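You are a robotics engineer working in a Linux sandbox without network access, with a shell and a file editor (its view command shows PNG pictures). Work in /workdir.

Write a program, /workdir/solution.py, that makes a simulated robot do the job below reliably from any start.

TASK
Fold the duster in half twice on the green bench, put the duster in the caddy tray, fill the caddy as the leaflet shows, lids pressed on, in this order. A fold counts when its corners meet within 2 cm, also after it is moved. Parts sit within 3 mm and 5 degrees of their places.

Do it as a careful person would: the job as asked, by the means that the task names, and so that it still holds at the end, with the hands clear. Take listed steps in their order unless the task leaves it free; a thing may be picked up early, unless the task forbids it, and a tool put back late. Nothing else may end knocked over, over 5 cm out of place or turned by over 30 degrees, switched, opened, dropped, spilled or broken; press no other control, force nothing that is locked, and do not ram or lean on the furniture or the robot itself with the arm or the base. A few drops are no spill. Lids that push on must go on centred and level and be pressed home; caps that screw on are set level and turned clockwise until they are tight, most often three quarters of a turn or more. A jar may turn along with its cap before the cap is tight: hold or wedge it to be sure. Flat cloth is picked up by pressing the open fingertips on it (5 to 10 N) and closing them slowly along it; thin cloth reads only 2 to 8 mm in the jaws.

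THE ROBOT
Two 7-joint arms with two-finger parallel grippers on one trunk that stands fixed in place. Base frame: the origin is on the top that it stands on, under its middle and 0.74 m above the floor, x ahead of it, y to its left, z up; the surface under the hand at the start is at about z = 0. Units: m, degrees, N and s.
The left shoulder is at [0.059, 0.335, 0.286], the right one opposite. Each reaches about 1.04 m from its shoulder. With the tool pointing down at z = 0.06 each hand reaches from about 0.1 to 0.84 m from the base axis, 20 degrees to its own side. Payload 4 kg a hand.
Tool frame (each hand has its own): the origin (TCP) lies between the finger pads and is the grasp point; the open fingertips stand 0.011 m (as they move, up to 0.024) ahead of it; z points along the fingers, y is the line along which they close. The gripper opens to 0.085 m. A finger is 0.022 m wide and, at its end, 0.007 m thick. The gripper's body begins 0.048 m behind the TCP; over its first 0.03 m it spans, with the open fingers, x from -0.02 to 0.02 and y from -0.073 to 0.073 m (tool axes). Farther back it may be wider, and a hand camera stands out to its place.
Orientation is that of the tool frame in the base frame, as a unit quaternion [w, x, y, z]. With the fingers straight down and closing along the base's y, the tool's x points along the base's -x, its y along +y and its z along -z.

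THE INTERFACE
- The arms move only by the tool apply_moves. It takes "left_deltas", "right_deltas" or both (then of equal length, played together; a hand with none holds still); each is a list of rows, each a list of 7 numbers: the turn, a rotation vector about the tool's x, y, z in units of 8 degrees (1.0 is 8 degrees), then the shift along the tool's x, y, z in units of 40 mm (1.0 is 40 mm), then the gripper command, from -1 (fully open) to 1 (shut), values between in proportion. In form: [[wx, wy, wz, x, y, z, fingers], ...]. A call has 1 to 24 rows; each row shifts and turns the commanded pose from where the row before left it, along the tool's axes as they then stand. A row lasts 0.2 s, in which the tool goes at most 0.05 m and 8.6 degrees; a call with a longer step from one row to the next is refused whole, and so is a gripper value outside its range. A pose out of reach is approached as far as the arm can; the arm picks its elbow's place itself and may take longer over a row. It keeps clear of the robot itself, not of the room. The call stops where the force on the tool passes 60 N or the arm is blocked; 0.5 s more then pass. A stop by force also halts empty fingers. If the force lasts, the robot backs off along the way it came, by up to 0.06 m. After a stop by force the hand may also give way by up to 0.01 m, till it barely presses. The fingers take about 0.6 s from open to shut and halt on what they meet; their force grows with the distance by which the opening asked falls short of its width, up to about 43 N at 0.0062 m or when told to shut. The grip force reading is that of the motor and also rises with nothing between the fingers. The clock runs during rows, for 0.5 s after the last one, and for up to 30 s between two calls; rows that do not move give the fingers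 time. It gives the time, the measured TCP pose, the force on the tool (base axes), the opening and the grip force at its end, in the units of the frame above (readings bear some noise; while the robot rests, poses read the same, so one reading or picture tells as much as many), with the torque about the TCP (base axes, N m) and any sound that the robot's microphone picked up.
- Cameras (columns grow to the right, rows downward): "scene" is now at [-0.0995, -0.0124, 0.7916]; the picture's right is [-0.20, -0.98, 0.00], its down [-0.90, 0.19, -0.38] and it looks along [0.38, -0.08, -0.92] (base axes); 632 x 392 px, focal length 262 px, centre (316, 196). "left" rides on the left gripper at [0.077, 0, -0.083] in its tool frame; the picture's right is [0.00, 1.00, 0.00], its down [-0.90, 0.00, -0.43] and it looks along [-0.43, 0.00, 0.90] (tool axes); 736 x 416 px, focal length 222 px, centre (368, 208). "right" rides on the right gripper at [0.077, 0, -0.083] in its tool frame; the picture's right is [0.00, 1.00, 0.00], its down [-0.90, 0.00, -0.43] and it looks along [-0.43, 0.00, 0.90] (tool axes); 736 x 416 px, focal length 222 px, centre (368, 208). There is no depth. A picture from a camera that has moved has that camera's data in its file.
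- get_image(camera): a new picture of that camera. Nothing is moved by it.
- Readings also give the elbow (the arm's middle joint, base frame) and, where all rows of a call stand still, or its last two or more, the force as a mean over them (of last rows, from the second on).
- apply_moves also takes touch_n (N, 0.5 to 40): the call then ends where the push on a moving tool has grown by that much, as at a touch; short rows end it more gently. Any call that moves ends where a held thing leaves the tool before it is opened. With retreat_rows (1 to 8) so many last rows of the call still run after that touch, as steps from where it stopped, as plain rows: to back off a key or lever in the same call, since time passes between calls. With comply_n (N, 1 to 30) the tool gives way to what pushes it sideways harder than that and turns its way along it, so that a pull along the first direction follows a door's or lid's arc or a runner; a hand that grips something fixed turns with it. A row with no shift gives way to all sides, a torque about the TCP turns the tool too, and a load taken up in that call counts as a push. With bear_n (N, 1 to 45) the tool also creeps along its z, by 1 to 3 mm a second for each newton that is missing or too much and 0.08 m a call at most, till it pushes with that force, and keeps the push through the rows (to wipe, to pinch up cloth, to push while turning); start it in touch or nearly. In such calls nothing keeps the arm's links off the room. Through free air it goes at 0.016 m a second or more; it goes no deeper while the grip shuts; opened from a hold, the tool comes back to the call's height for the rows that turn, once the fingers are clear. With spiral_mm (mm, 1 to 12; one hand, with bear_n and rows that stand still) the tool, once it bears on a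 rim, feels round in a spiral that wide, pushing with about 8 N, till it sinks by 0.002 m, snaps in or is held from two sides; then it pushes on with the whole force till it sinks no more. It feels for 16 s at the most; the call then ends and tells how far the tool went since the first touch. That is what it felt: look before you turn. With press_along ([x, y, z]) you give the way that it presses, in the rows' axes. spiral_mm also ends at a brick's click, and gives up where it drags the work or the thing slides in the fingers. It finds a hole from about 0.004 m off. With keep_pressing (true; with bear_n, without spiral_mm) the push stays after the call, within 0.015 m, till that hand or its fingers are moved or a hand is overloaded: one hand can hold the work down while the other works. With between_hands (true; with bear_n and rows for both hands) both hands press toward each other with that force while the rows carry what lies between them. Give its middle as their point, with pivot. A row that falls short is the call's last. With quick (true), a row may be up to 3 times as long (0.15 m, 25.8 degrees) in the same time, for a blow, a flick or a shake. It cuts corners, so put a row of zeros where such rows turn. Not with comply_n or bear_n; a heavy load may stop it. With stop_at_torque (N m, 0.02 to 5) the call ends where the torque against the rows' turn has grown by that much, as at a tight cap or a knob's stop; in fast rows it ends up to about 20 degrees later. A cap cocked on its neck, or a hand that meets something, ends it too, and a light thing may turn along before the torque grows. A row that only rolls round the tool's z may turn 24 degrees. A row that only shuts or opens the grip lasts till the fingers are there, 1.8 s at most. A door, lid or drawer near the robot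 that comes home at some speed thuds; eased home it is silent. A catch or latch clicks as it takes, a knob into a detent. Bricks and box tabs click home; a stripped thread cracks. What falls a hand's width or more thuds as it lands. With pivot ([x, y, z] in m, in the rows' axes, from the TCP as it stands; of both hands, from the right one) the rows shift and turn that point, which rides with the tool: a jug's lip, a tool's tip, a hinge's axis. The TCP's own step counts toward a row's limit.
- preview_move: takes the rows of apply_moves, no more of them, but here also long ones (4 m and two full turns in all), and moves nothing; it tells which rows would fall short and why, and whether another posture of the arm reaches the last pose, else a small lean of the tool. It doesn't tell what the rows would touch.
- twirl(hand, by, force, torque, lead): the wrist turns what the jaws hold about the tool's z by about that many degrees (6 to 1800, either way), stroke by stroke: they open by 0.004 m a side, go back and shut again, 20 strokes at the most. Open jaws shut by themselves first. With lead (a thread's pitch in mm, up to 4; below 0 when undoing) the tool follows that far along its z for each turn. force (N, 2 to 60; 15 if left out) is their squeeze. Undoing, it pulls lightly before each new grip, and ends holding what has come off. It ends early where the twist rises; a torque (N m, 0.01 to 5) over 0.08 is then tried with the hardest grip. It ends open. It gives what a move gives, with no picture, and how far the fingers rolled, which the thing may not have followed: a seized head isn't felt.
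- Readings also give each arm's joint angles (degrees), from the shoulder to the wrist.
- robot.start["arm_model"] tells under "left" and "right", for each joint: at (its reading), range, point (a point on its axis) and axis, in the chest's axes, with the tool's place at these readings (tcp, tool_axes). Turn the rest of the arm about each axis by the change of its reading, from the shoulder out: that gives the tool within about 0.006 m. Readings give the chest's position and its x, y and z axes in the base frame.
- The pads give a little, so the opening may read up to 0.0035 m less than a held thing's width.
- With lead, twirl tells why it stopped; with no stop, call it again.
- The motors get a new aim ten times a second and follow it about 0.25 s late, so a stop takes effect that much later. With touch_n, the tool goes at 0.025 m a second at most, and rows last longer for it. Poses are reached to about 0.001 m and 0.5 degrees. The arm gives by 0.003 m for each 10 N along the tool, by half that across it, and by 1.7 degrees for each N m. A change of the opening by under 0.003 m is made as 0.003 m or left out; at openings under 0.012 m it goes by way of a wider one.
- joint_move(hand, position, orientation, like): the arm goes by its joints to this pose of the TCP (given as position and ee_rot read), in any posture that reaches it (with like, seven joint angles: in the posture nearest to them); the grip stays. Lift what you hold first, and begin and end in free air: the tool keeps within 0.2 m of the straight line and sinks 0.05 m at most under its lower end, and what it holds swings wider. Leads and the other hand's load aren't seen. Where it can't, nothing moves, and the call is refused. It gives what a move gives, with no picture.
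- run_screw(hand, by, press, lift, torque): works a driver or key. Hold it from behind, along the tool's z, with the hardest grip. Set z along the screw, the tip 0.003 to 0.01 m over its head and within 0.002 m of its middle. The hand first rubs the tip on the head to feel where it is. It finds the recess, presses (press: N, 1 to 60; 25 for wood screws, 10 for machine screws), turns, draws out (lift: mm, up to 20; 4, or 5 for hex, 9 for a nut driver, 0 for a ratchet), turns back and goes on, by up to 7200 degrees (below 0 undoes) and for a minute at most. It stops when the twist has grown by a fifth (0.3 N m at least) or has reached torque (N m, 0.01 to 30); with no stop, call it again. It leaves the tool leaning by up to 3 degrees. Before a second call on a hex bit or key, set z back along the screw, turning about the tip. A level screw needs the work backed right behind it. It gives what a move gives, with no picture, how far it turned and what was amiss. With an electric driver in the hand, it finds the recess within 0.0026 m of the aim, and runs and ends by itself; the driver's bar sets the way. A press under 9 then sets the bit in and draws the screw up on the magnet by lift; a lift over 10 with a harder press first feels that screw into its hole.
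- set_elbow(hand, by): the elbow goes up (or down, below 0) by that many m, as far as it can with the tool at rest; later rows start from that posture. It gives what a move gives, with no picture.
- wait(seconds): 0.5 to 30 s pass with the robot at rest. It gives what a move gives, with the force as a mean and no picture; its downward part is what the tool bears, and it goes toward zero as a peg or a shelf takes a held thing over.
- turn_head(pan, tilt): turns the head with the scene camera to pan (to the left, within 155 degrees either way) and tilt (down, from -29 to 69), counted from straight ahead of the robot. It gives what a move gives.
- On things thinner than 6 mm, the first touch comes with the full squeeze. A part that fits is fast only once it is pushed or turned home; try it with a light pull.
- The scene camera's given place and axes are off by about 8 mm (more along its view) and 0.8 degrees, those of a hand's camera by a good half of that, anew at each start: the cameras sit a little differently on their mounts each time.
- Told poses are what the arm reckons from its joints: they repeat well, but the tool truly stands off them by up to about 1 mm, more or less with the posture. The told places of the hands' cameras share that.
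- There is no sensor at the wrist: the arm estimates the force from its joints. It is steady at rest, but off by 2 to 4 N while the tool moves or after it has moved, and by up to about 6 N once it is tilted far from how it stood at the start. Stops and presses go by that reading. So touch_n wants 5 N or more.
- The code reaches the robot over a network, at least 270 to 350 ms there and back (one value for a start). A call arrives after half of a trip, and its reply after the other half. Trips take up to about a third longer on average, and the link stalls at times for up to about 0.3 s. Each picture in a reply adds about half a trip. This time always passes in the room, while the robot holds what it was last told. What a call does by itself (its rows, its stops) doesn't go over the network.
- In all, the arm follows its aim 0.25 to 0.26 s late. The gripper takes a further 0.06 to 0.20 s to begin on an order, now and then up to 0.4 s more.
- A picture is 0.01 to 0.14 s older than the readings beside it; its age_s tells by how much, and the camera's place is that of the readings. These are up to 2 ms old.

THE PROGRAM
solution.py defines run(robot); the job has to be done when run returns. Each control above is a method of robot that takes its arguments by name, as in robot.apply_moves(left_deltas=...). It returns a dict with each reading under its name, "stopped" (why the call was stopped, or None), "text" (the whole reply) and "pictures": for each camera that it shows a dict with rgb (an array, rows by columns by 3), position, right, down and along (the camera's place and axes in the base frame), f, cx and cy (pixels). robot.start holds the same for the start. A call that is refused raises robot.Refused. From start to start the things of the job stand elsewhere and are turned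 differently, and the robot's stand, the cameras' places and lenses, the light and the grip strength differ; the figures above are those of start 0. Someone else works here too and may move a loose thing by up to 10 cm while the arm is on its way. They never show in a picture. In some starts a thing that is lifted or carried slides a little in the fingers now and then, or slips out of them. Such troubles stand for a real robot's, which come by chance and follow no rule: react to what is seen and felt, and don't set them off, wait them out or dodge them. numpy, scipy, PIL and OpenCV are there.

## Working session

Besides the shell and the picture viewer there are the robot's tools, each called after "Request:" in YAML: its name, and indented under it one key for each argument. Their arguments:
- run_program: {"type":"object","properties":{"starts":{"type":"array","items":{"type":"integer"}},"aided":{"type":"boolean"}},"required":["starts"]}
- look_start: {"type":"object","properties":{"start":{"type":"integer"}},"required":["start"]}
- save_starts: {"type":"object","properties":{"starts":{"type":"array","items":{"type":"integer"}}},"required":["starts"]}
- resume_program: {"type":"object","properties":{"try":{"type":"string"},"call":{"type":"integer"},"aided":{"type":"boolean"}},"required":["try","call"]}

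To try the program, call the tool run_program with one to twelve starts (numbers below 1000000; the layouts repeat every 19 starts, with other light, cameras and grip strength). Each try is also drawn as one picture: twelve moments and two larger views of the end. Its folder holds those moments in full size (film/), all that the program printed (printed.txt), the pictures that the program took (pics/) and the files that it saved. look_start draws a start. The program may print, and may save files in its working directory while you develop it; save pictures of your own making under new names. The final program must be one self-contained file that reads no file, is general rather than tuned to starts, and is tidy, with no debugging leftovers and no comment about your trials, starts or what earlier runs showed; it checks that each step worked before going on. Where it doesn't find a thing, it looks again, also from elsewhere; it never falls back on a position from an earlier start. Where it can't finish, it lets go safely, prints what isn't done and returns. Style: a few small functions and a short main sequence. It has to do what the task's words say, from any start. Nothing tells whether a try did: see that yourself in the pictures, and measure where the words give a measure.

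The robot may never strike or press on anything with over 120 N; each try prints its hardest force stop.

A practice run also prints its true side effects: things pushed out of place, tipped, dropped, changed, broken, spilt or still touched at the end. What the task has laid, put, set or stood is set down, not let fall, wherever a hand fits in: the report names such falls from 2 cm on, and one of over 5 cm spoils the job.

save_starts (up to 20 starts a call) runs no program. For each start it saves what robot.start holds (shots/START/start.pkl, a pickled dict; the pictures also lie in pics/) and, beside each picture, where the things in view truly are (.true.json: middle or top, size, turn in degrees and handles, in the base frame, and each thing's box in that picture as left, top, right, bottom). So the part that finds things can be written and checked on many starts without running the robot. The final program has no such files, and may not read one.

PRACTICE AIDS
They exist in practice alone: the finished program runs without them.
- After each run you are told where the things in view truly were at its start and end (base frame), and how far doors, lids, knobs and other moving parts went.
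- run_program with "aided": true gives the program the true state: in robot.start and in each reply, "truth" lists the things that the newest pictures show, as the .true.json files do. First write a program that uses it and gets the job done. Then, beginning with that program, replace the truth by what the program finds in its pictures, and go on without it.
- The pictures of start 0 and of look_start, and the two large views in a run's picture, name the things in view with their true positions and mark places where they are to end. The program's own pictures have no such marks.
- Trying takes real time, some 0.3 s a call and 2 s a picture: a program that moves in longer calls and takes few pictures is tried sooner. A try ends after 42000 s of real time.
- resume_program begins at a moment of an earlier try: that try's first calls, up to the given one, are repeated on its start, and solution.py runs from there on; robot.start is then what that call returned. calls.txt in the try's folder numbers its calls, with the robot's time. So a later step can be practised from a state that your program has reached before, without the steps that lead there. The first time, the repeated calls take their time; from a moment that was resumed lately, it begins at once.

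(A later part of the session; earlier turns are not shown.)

```bash
cd /workdir; python3 - <<'E'
import sys; sys.path.insert(0,'dev')
from ed import *
sub('40_see',"[:len(flat)].reshape(*pixels.shape[:-1], *image.shape[2:])","[:len(flat)].reshape(pixels.shape[:-1] + image.shape[2:])")
E
bash dev/build.sh dev/notes.py dev/exp16.py
cat > dev/t_v5.py <<'E'
import sys; sys.path.insert(0,'/workdir/dev')
from views import *
tiles=[]
for run in sorted(glob.glob('runs/%s_start*'%sys.argv[1])):
    r,L=opened(run); n=int(re.findall(r'VIEW (\d+)',L)[0]); P,d=pair(r,n); V=TopView(P,centre(P,d))
    C=np.array(d['own_corners']); c=C[2]
    I=[i for i,x in enumerate(r.shots) if x['cam']=='left' and x['call']>n][:2]; Q=[r.pic(i) for i in I]
    s=int(run.split('start')[1])
    print(s,s%19,'true',np.round(c*1000),'mid',np.round(V.middle[:2]*1000),[(np.round((k.point-c)*1000).tolist(),[round(bearing(s)) for s in k.sides]) for k in raised_corners(Q)])
    for p in Q:
        print('     ',[(np.round((p.on_level(p.project(c),.03)-k.point)*1000)[:2].tolist(),[round(bearing(s)) for s in k.sides]) for k in right_angles(p)])
        if s%19==12:
            u=p.project(c).astype(int); im=(p.rgb.clip(0,1.3)/1.3*255).astype(np.uint8)[...,::-1].copy()
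            im=cv2.copyMakeBorder(im,100,100,100,100,cv2.BORDER_CONSTANT)[u[1]:u[1]+200,u[0]:u[0]+200]
            im=cv2.resize(im,None,fx=2,fy=2,interpolation=cv2.INTER_CUBIC); cv2.circle(im,(200,200),3,(255,0,0),1); tiles.append(im)
if tiles: cv2.imwrite('v/a.png',grid(tiles,2)[:800])
E
python3 dev/t_v5.py 048
```

```text
DUPLICATES ['overview', 'fill_caddy', 'run']
115 1 true [439. 337.  25.] mid [395. 357.] [([-1.0, 3.0, 1.0], [159, 79])]
      [([170.0, 328.0], [-16, -127]), ([-7.0, 53.0], [158, 57]), ([1.0, -3.0], [166, 81]), ([-87.0, -121.0], [177, 100])]
      [([-36.0, 273.0], [-87, -177]), ([-6.0, 61.0], [157, 56]), ([2.0, -4.0], [151, 77]), ([162.0, -115.0], [107, -1]), ([-80.0, -113.0], [177, 100])]
118 4 true [446. 356.   1.] mid [389. 340.] []
      [([13.0, 87.0], [160, 61]), ([143.0, -102.0], [107, -1]), ([-58.0, -101.0], [179, 101])]
      [([13.0, 88.0], [159, 62]), ([171.0, 455.0], [63, -49]), ([-68.0, 289.0], [-123, 168]), ([81.0, -199.0], [-90, 155]), ([161.0, -101.0], [107, 0]), ([-49.0, -101.0], [178, 101])]
124 10 true [513. 407.   1.] mid [443. 401.] []
      [([125.0, 286.0], [-23, -122]), ([154.0, -101.0], [106, 1]), ([-56.0, -101.0], [-179, 99])]
      [([23.0, 330.0], [-4, -79]), ([7.0, 325.0], [-36, -129]), ([-9.0, 289.0], [-92, -177]), ([36.0, 78.0], [150, 47]), ([-31.0, 292.0], [6, -97]), ([-41.0, 311.0], [121, 44]), ([-48.0, -103.0], [-168, 106])]
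126 12 true [453. 268.  25.] mid [398. 286.] []
      [([119.0, 316.0], [-3, -114]), ([2.0, -2.0], [175, 105]), ([166.0, -240.0], [7, -71]), ([145.0, -171.0], [21, -66]), ([-56.0, -134.0], [-180, 100])]
      [([92.0, 310.0], [-1, -114]), ([-5.0, 52.0], [-179, 76]), ([-6.0, -166.0], [-26, -114]), ([85.0, -210.0], [-95, 154]), ([151.0, -126.0], [106, 1]), ([-47.0, -126.0], [179, 100])]
127 13 true [518. 391.   1.] mid [453. 407.] []
      [([31.0, 61.0], [146, 49]), ([-58.0, -115.0], [-177, 100])]
      [([-4.0, 271.0], [-87, 170]), ([10.0, 269.0], [-70, -160]), ([129.0, 310.0], [-33, -122]), ([30.0, 61.0], [148, 51]), ([161.0, -115.0], [106, -1]), ([-49.0, -115.0], [-178, 100])]
130 16 true [402. 368.  29.] mid [372. 392.] [([1.0, 2.0, 2.0], [140, 55])]
      [([-18.0, 49.0], [144, 37]), ([-1.0, -2.0], [148, 56]), ([-89.0, -137.0], [179, 100])]
      [([-20.0, 58.0], [147, 46]), ([-0.0, -2.0], [132, 53]), ([34.0, -207.0], [-94, 155]), ([129.0, -128.0], [106, 0]), ([-80.0, -127.0], [-179, 100])]
132 18 true [353. 327.  50.] mid [342. 346.] [([1.0, 3.0, 1.0], [129, 39])]
      [([-60.0, 48.0], [152, 48]), ([-1.0, -4.0], [130, 42]), ([-121.0, -132.0], [178, 101])]
      [([-60.0, 67.0], [151, 52]), ([-0.0, -4.0], [129, 37]), ([-56.0, 264.0], [-99, -173]), ([-103.0, -144.0], [-73, -177]), ([-23.0, -184.0], [-93, 155]), ([95.0, -113.0], [106, 0]), ([-110.0, -113.0], [179, 99])]
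134 1 true [439. 337.  25.] mid [396. 356.] [([1.0, 3.0, 2.0], [160, 81])]
      [([123.0, 30.0], [80, 8]), ([92.0, 259.0], [-36, -121]), ([-7.0, 54.0], [160, 59]), ([-0.0, -3.0], [165, 80]), ([-84.0, -120.0], [180, 100])]
      [([-20.0, 331.0], [-135, 119]), ([-8.0, 61.0], [160, 60]), ([-0.0, -3.0], [155, 82]), ([143.0, -113.0], [109, 1]), ([-76.0, -113.0], [180, 100])]
145 12 true [453. 268.  25.] mid [399. 287.] []
      [([140.0, 310.0], [-9, -120]), ([-8.0, 43.0], [-173, 81]), ([1.0, -4.0], [177, 104]), ([144.0, -138.0], [112, -3])]
      [([-8.0, 50.0], [-179, 77]), ([-99.0, 238.0], [-135, 141]), ([-55.0, -162.0], [-117, 150]), ([83.0, -229.0], [-89, 160]), ([167.0, -130.0], [107, -3])]
149 16 true [402. 368.  29.] mid [372. 393.] [([0.0, 3.0, 0.0], [142, 55])]
      [([-18.0, 48.0], [145, 38]), ([-1.0, -3.0], [150, 56]), ([-65.0, -199.0], [118, 44]), ([117.0, -141.0], [107, -5]), ([-90.0, -138.0], [175, 107])]
      [([-20.0, 56.0], [148, 46]), ([0.0, -3.0], [134, 53]), ([-55.0, -181.0], [-20, -91]), ([129.0, -132.0], [106, -3]), ([-85.0, -129.0], [179, 99])]
151 18 true [353. 327.  50.] mid [343. 345.] [([1.0, 3.0, 1.0], [129, 39])]
      [([38.0, 252.0], [-16, -118]), ([-61.0, 49.0], [152, 51]), ([0.0, -4.0], [129, 40]), ([-121.0, -132.0], [178, 100])]
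      [([32.0, 272.0], [-3, -88]), ([102.0, 450.0], [64, -47]), ([-61.0, 67.0], [151, 53]), ([-0.0, -4.0], [129, 37]), ([103.0, -113.0], [107, 0])]
164 12 true [453. 268.  25.] mid [398. 286.] []
      [([1.0, -2.0], [176, 105]), ([140.0, -137.0], [107, -2]), ([-68.0, -137.0], [-180, 100])]
      [([106.0, 309.0], [-5, -114]), ([-5.0, 52.0], [179, 74]), ([-66.0, 260.0], [-100, 179]), ([-98.0, 241.0], [-133, 132]), ([-104.0, 234.0], [129, 43]), ([-6.0, -186.0], [-18, -86]), ([84.0, -233.0], [-89, 167]), ([160.0, -129.0], [114, 0]), ([-60.0, -129.0], [-179, 99])]
```

View /workdir/v/a.png

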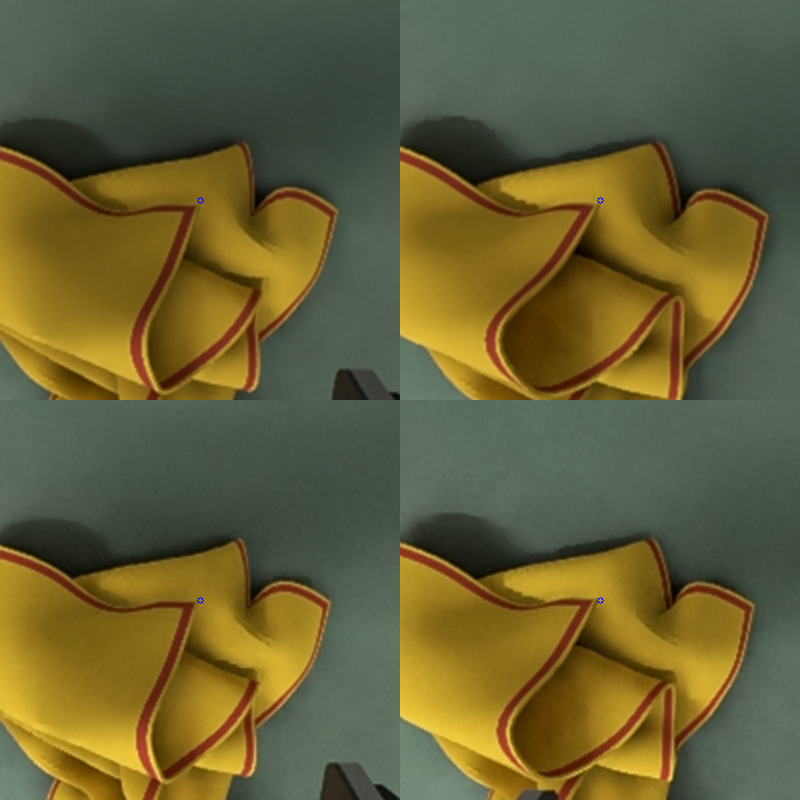

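```bash
cd /workdir; cat dev/exp16.py; cat dev/notes.py | head -60; cat dev/build.sh; cat src/90_main.py
```

```text
EX={'n':0}
_overview=overview
def overview(*a,**k):
    EX['n']+=1
    if EX['n']>18: raise SystemExit
    return _overview(*a,**k)
def fill_caddy(rig): pass
_run=run
def run(robot):
    import resource
    with suppress(SystemExit): _run(robot)
    log('RSS',resource.getrusage(resource.RUSAGE_SELF).ru_maxrss//1000)
STARTS={0: [0.4246, 0.1769, 0.2967], 1: [0.4418, 0.1262, 0.2593], 2: [0.4563, 0.056, 0.2677], 3: [0.4394, 0.1358, 0.2863], 4: [0.4511, 0.089, 0.2742], 5: [0.4522, 0.0832, 0.3067], 6: [0.3758, 0.0249, 0.2672], 7: [0.4154, 0.1979, 0.2984], 8: [0.3738, 0.0318, 0.3255], 9: [0.4453, 0.1134, 0.2506], 10: [0.5443, 0.2646, 0.2614], 11: [0.4461, 0.1124, 0.2299], 12: [0.5435, 0.009, 0.3041], 13: [0.4335, 0.1531, 0.2801], 14: [0.5361, 0.0898, 0.2304], 15: [0.3685, 0.0771, 0.3325], 16: [0.4225, 0.181, 0.3017], 17: [0.4461, 0.1124, 0.2301], 18: [0.5351, 0.0937, 0.2929]}
def which(rig): return min(STARTS,key=lambda s:norm(np.subtract(STARTS[s],rig.robot.start['left_position'])))
def mm(a): return str(np.round(np.array(a)*1000).astype(int).tolist()).replace(', ',',')
def tc(rig):
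    t=true_things(rig,'duster') if rig.robot.truth else None
    return (np.array(t[0]['own_corners']),t[0]) if t else (None,None)
def cnote(rig,tag,hands,cam='left'):
    if not rig.robot.truth: return
    rig.robot.get_image(camera=cam); C,t=tc(rig)
    if C is None: return
    log('   ',tag,rig.robot.n,[rig.width(h) for h in hands],mm(C-tips_of(rig,list(hands))[0]*[1,1,0]))
def vnote(rig,view):
    C,t=tc(rig); s=''; layers=view.layers
    if C is not None:
        D=norm(C[:,None]-C); s=f"open {t['lies_open']} "
        if layers==2: s+='GAP '+mm([np.sort(D[i])[1] for i in (1,3)])+' z'+mm(C[:,2])
        elif layers==4 or D.max()<.08: s+='GAP '+mm(D.max())+' '+mm(C-C[2]*[1,1,0])
        elif t['lies_open']>.8: s+='off '+mm([norm((C-q)[:,:2]).min() for q in view.quad])+' z'+mm(C[:,2])+' '+''.join('h' if c.hemmed else '-' for c in view.corners)
        else: s+=' '.join(f"{np.argmin(norm(C-c.point))}{'h' if c.hemmed else '-'}{norm(C-c.point).min()*1000:.0f}" for c in view.corners)
    log('VIEW',rig.robot.n,'t',round(rig.robot.t),'L',layers,mm(view.middle[:2]-[0,rig.room.board[1,3]]),*([mm(view.size),'bl',mm(view.blunt),'w',mm(view.waviness),'hem',mm(view.hem_depth)] if view.waviness<.03 else []),s)
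def truth_of(rig,part,m):
    T=rig.robot.truth or []; T=T['things'] if isinstance(T,dict) else T
    T=[t for t in T if t['name'].split()[-1]==part.name.split()[-1] and t['name'].split()[0] in('small','polish','shine') and ('bottle' not in part.name or part.name in t['name'])]
    return min(T,key=lambda t:norm(m-t['centre'])) if T else None
def note(rig,tag,part,frame,q,ref):
    m=part.middle(frame); T=truth_of(rig,part,m)
    log(' ',tag,rig.robot.n,'q',round(q,2),'d',((m-part.middle(ref))*1000).round(1),'ang',round(angle_between(frame[:3,2],ref[:3,2]),1),*(['true-est',((T['centre']-m)*1000).round(1),'tilt',T['tilt']] if T else []))
def xnote(rig):
    if not rig.robot.truth: return log('DONE',round(rig.robot.t))
    rig.robot.get_image(camera='scene'); T=rig.robot.truth; c=np.array([t for t in T if t['name']=='care caddy'][0]['centre']); out=[]
    for p in rig.parts:
        g=level(c)+p.middle(p.home); t=truth_of(rig,p,g); out.append(f"{norm(g-t['centre'])*1000:.0f}/{t['tilt']}" if t else '?')
    C,t=tc(rig); log('DONE',round(rig.robot.t),*out,*(['gap',mm(norm(C[:,None]-C).max()),mm(np.subtract(t['centre'],c))] if t else []))
def pnote(rig,part):
    if not rig.robot.truth: return
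    if part.frame is None: return log('  est none',part.name)
    m=part.middle(part.frame); T=truth_of(rig,part,m)
    log('  est',part.name,mm(m-rig.room.board[:3,3]),'tilt',round(angle_between(part.frame[:3,2],Z)),'dir',round(bearing(part.frame[:3,2])),*(['true-est',mm(T['centre']-m),T['tilt'],T['yaw']] if T else []))
#!/bin/bash
cd /workdir; cat $(ls src/*.py | grep -v 99_) dev/devlib.py "$@" > solution.py; python3 -m py_compile solution.py
python3 dev/dups.py; python3 -m pyflakes solution.py 2>/dev/null | grep -i undefined; true


# ---------------------------------------------------------------- the job

def spot_caddy(rig):
    """Roughly where the caddy is, by the head's camera."""
    for pan in (None, -20, 20, -55, 55):
        if pan:
            rig.state = rig.robot.turn_head(pan=pan, tilt=66)
        with suppress(Trouble):
            return search_station([look(rig, "scene")], (0.42, -0.1, 0), 0.3, 0.012)
    raise Trouble("the caddy is not in view")


def take_bearings(rig, hand, doubt):
    """Look at the caddy from several sides, to learn where it is and how the hand's camera sits. Gives the pictures."""
    for lower in (0, 0.015, -0.02):
        pictures, tools = zip(*[(view(rig, hand, np.subtract(place, (0, 0, lower, 0, 0))), rig.tool(hand)) for place in SURVEY[hand]])
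        with suppress(Trouble):
            if doubt > 0.01:
                rig.room.caddy = search_station(pictures, rig.room.caddy[:3, 3], 0.04, 0.004)
            calibrate(rig, hand, pictures, tools, doubt)
            return pictures
    raise Trouble(f"the caddy is not clearly seen by the {hand} hand")


def look_round(rig):
    """Find the caddy, the leaflet and the parts. Gives where the duster is."""
    caddy = spot_caddy(rig)
    rig.room, rig.parts = Room(caddy, caddy), leaflet_parts()
    duster = spot_duster(rig)
    clear_of_shelf = (caddy[0, 3] + 0.02, 1, 1)
    rig.glide({h: [pose(np.minimum(level(rig.tool(h)[:3, 3], 0.24), clear_of_shelf), downward())] for h in HANDS})
    rig.travel("left", pose(beside(rig, 0.4, 0.5) + 0.2 * Z, downward(0, -15)))
    pictures = take_bearings(rig, "right", 0.02)
    find_leaflet(rig.room, pictures)
    survey(rig, rig.parts, pictures)
    stand_back(rig, -0.3)
    take_bearings(rig, "left", 0.0005)
    rig.travel("left", pose(level(duster, 0.25) - 0.06 * Y, downward(200, -15)))
    return duster


def fill_caddy(rig):
    """Put every part in its place, in the leaflet's order."""
    stand_aside(rig)
    survey(rig, rig.parts, views(rig, SURVEY[HAND]))
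    for part in rig.parts:
        fit_part(rig, part)
    let_go(rig, HAND)
    xnote(rig)


def run(robot):
    robot = Spy(robot)  #dev
    rig, left_to_do = Rig(robot), "fold the duster and put it in the tray, fill the caddy"
    try:
        do_duster(rig, look_round(rig))
        left_to_do = "fill the caddy"
        fill_caddy(rig)
        print("The duster lies folded in the tray and the caddy is filled.")
    except Trouble as trouble:
        log('END', trouble)
        put_down(rig)
        print(f"Not done: {left_to_do} ({trouble}).")
    except Exception: import traceback; log('CRASH', traceback.format_exc())  #dev
```

```bash
cd /workdir; python3 - <<'E'
import sys; sys.path.insert(0,'dev')
from ed import *
sub('80_cloth_see',"(np.abs(spread - 90) < 25)","(np.abs(spread - 82) < 36)")
E
cat > dev/exp23.py <<'E'
_peel=peel
def peel(rig,corner):
    if which(rig) not in (1,12,16,18): log('FALSE PEEL'); raise SystemExit
    return _peel(rig,corner)
_drag=drag_along
def drag_along(rig,*a):
    if which(rig) not in (1,12,16,18): raise SystemExit
    return _drag(rig,*a)
E
bash dev/build.sh dev/notes.py dev/exp16.py dev/exp23.py; python3 dev/t_v5.py 048 | grep -v '^    '; python3 dev/views.py 048 4 0.6 124:96,122,167,186
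```

```text
DUPLICATES ['overview', 'drag_along', 'peel', 'fill_caddy', 'run']
115 1 true [439. 337.  25.] mid [395. 357.] [([-1.0, 3.0, 1.0], [159, 79])]
118 4 true [446. 356.   1.] mid [389. 340.] []
124 10 true [513. 407.   1.] mid [443. 401.] []
126 12 true [453. 268.  25.] mid [398. 286.] []
127 13 true [518. 391.   1.] mid [453. 407.] []
130 16 true [402. 368.  29.] mid [372. 392.] [([1.0, 2.0, 2.0], [140, 55])]
132 18 true [353. 327.  50.] mid [342. 346.] [([1.0, 3.0, 1.0], [129, 39])]
134 1 true [439. 337.  25.] mid [396. 356.] [([1.0, 3.0, 2.0], [160, 81])]
145 12 true [453. 268.  25.] mid [399. 287.] []
149 16 true [402. 368.  29.] mid [372. 393.] [([0.0, 3.0, 0.0], [142, 55])]
151 18 true [353. 327.  50.] mid [343. 345.] [([1.0, 3.0, 1.0], [129, 39])]
164 12 true [453. 268.  25.] mid [398. 286.] []
```

View /workdir/v/a.png

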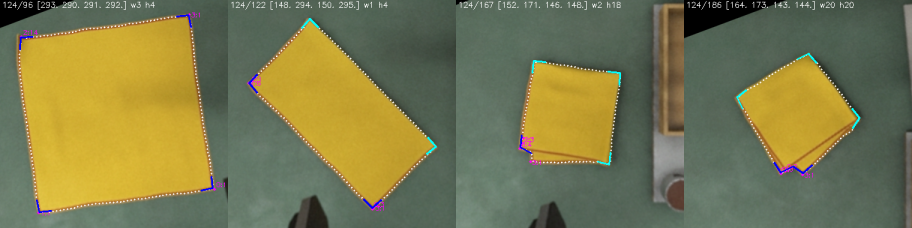

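```bash
cd /workdir; sed -n 1,200p runs/048_start124/log.txt | grep -n -A26 "VIEW 96" | cut -c1-220
```

```text
22:[  267] VIEW 96 t 180 L None [405,419] [293,289,291,293] bl [2,2,9,1] w 3 hem 4 open 1.0 off [2,1,12,3] z[1,1,14,1] hhhh
23-[  267]   leans [-3, 4]
24-[  277]   agree 0.98
25-[  304]   shut 106 [(0.0023, 3), (0.0023, 3)]
26-[  307]     pinched 107 [0.0023, 0.0023] [[-89,-291,1],[-130,3,1],[129,33,13],[170,-251,1]]
27-[  342]     hung 110 [0.0023, 0.0023] [[-202,-186,27],[7,20,33],[12,7,27],[-191,-196,25]]
28-[  370]     laid 112 [0.0023, 0.0023] [[-287,-99,3],[-77,107,6],[-78,105,1],[-285,-101,1]]
29-[  396] VIEW 122 t 235 L 2 [385,389] [148,293,150,295] bl [1,3,2,3] w 1 hem 4 open 0.53 GAP [5,3] z[3,6,1,1]
30-[  396]   leans [4, 8]
31-[  408]   agree 0.99
32-[  450]   shut 134 [(0.0035, 8)]
33-[  457]   lifted 0.0031
34-[  514]   shut 141 [(0.0023, 4)]
35-[  522]   lifted 0.0023
36-[  522] ACT regripl
37-[  657]   shut 151 [(0.0109, 3)]
38-[  669]   lifted 0.0039
39-[  672]     pinched 153 [0.0039, 0.0031] [[-105,-52,1],[53,103,5],[52,104,1],[-109,-69,1]]
40-[  716]     hung 156 [0.0039, 0.0031] [[-10,40,51],[1,16,50],[-3,23,49],[-8,19,26]]
41-[  756]     laid 158 [0.0039, 0.0031] [[-114,43,4],[-97,37,1],[-105,39,3],[-136,25,1]]
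42-[  816] VIEW 167 t 343 L None [346,324] [152,171,146,148] bl [1,23,3,2] w 1 hem 17 open 0.28 GAP 41 [[-8,4,4],[9,-2,1],[0,0,3],[-30,-14,1]]
43-[  821]   drag [415,240] [650,350]
44-[  825]   agree 0.96
45-[  866]     slid 179 [0.0] [[-188,37,7],[-186,48,1],[-193,44,7],[-194,9,2]]
46-[  879] VIEW 186 t 373 L None [555,364] [164,173,142,144] bl [4,26,4,4] w 20 hem 20 open 0.28 GAP 41 [[4,-7,7],[7,4,1],[0,0,6],[-2,-36,1]]
47-[  897]   agree 0.95
48-[  976]   shut 199 [(0.0082, 2), (0.0031, 13)]
```

```bash
cd /workdir; cat > dev/t_v6.py <<'E'
import sys; sys.path.insert(0,'/workdir/dev')
from views import *
for run in ('048_start126','048_start145','048_start164','048_start115','048_start130','048_start132'):
    r,L=opened('runs/'+run); n=int(re.findall(r'VIEW (\d+)',L)[0]); P,d=pair(r,n); C=np.array(d['own_corners']); c=C[2]
    I=[i for i,x in enumerate(r.shots) if x['cam']=='left' and x['call']>n][:2]; Q=[r.pic(i) for i in I]
    for picture in Q:
        hem = (redness(cv2.GaussianBlur(picture.rgb, (0, 0), 0.7)) > 0.25) & (picture.free > 0)
        c3=picture.on_level(picture.project(c),.03)
        for ring in cv2.findContours(hem.astype(np.uint8), cv2.RETR_LIST, cv2.CHAIN_APPROX_NONE)[0]:
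            ring = picture.on_level(ring[:, 0], 0.03)
            middles, ends = (np.array([np.roll(ring, k, axis=0), np.roll(ring, -k, axis=0)]) - ring for k in (12, 24))
            spread, straight = angle_between(*ends), angle_between(middles, ends).max(axis=0)
            tips = (spread == ndimage.minimum_filter1d(spread, 25, mode="wrap")) & (np.cross(*ends)[:, 2] < 0)
            for i in np.flatnonzero(tips & (norm(ring-c3)<.012)): print(run,round(spread[i]),round(straight[i]),[round(bearing(e)) for e in ends[:,i]])
E
python3 dev/t_v6.py
```

```text
048_start126 70 10 [175, 105]
048_start145 73 5 [177, 104]
048_start164 71 7 [176, 105]
048_start115 86 4 [166, 81]
048_start115 74 8 [151, 77]
048_start130 92 5 [148, 56]
048_start130 79 3 [132, 53]
048_start132 88 3 [130, 42]
048_start132 92 3 [129, 37]
```

```bash
cd /workdir; cat > dev/t_v7.py <<'E'
import sys; sys.path.insert(0,'/workdir/dev')
from views import *
tiles=[]
for run in ('048_start126','048_start164'):
    r,L=opened('runs/'+run); n=int(re.findall(r'VIEW (\d+)',L)[0]); P,d=pair(r,n); C=np.array(d['own_corners']); c=C[2]
    I=[i for i,x in enumerate(r.shots) if x['cam']=='left' and x['call']>n][:2]; Q=[r.pic(i) for i in I]
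    for p in Q:
        red=redness(cv2.GaussianBlur(p.rgb, (0, 0), 0.7)); u=p.project(c).astype(int)
        im=np.dstack([(red>.25)*255,(red.clip(0,1)*255),p.free*80]).astype(np.uint8)[u[1]-50:u[1]+50,u[0]-60:u[0]+40]
        tiles.append(cv2.resize(im,None,fx=3,fy=3,interpolation=cv2.INTER_NEAREST))
        print(np.round(p.camera[:3,3]-c,3))
cv2.imwrite('v/a.png',np.hstack(tiles))
E
python3 dev/t_v7.py
```

```text
[0.033 0.014 0.152]
[ 0.031 -0.046  0.152]
[0.041 0.022 0.159]
[ 0.041 -0.039  0.16 ]
```

View /workdir/v/a.png

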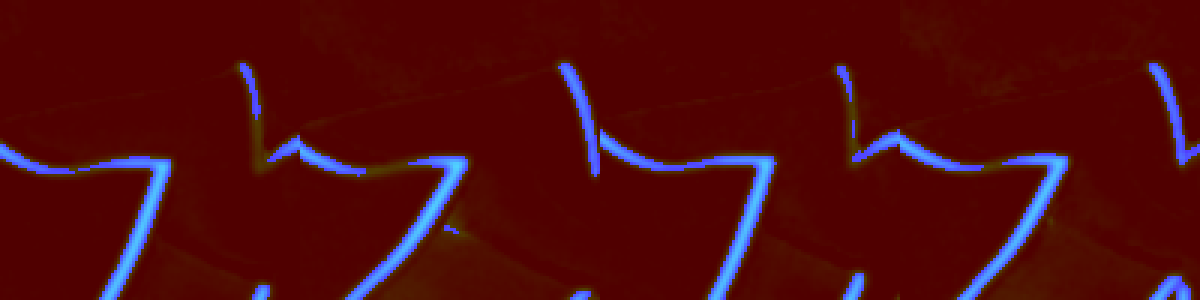

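```bash
cd /workdir; python3 - <<'E'
import sys; sys.path.insert(0,'dev')
from ed import *
swap('80_cloth_see',raised_corners='''def raised_corners(pictures):
    """The true corners of the duster that any two of these pictures show standing clear of the bench."""
    sightings = [(picture.camera[:3, 3], corner) for picture in pictures for corner in right_angles(picture)]
    for (eye, a), (other_eye, b) in itertools.combinations(sightings, 2):
        tips = meeting(np.array([eye, other_eye]), np.array([a.point - eye, b.point - other_eye]))
        if norm(tips[0] - tips[1]) < 0.003 and 0.015 < tips[0, 2] < 0.08 and angle_between(a.sides, b.sides).max() < 30:
            yield Corner(tips.mean(axis=0), unit(a.sides + b.sides), True)
''')
sub('85_cloth',"for y in (-0.01, -0.07):","for y in (0.04, -0.01, -0.06):")
E
bash dev/build.sh dev/notes.py dev/exp16.py dev/exp23.py; python3 dev/t_v5.py 048 | grep -v '^    ' | head -5
```

```text
DUPLICATES ['overview', 'drag_along', 'peel', 'fill_caddy', 'run']
115 1 true [439. 337.  25.] mid [395. 357.] [([-1.0, 3.0, 1.0], [159, 79])]
118 4 true [446. 356.   1.] mid [389. 340.] []
124 10 true [513. 407.   1.] mid [443. 401.] []
126 12 true [453. 268.  25.] mid [398. 286.] []
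127 13 true [518. 391.   1.] mid [453. 407.] []
```

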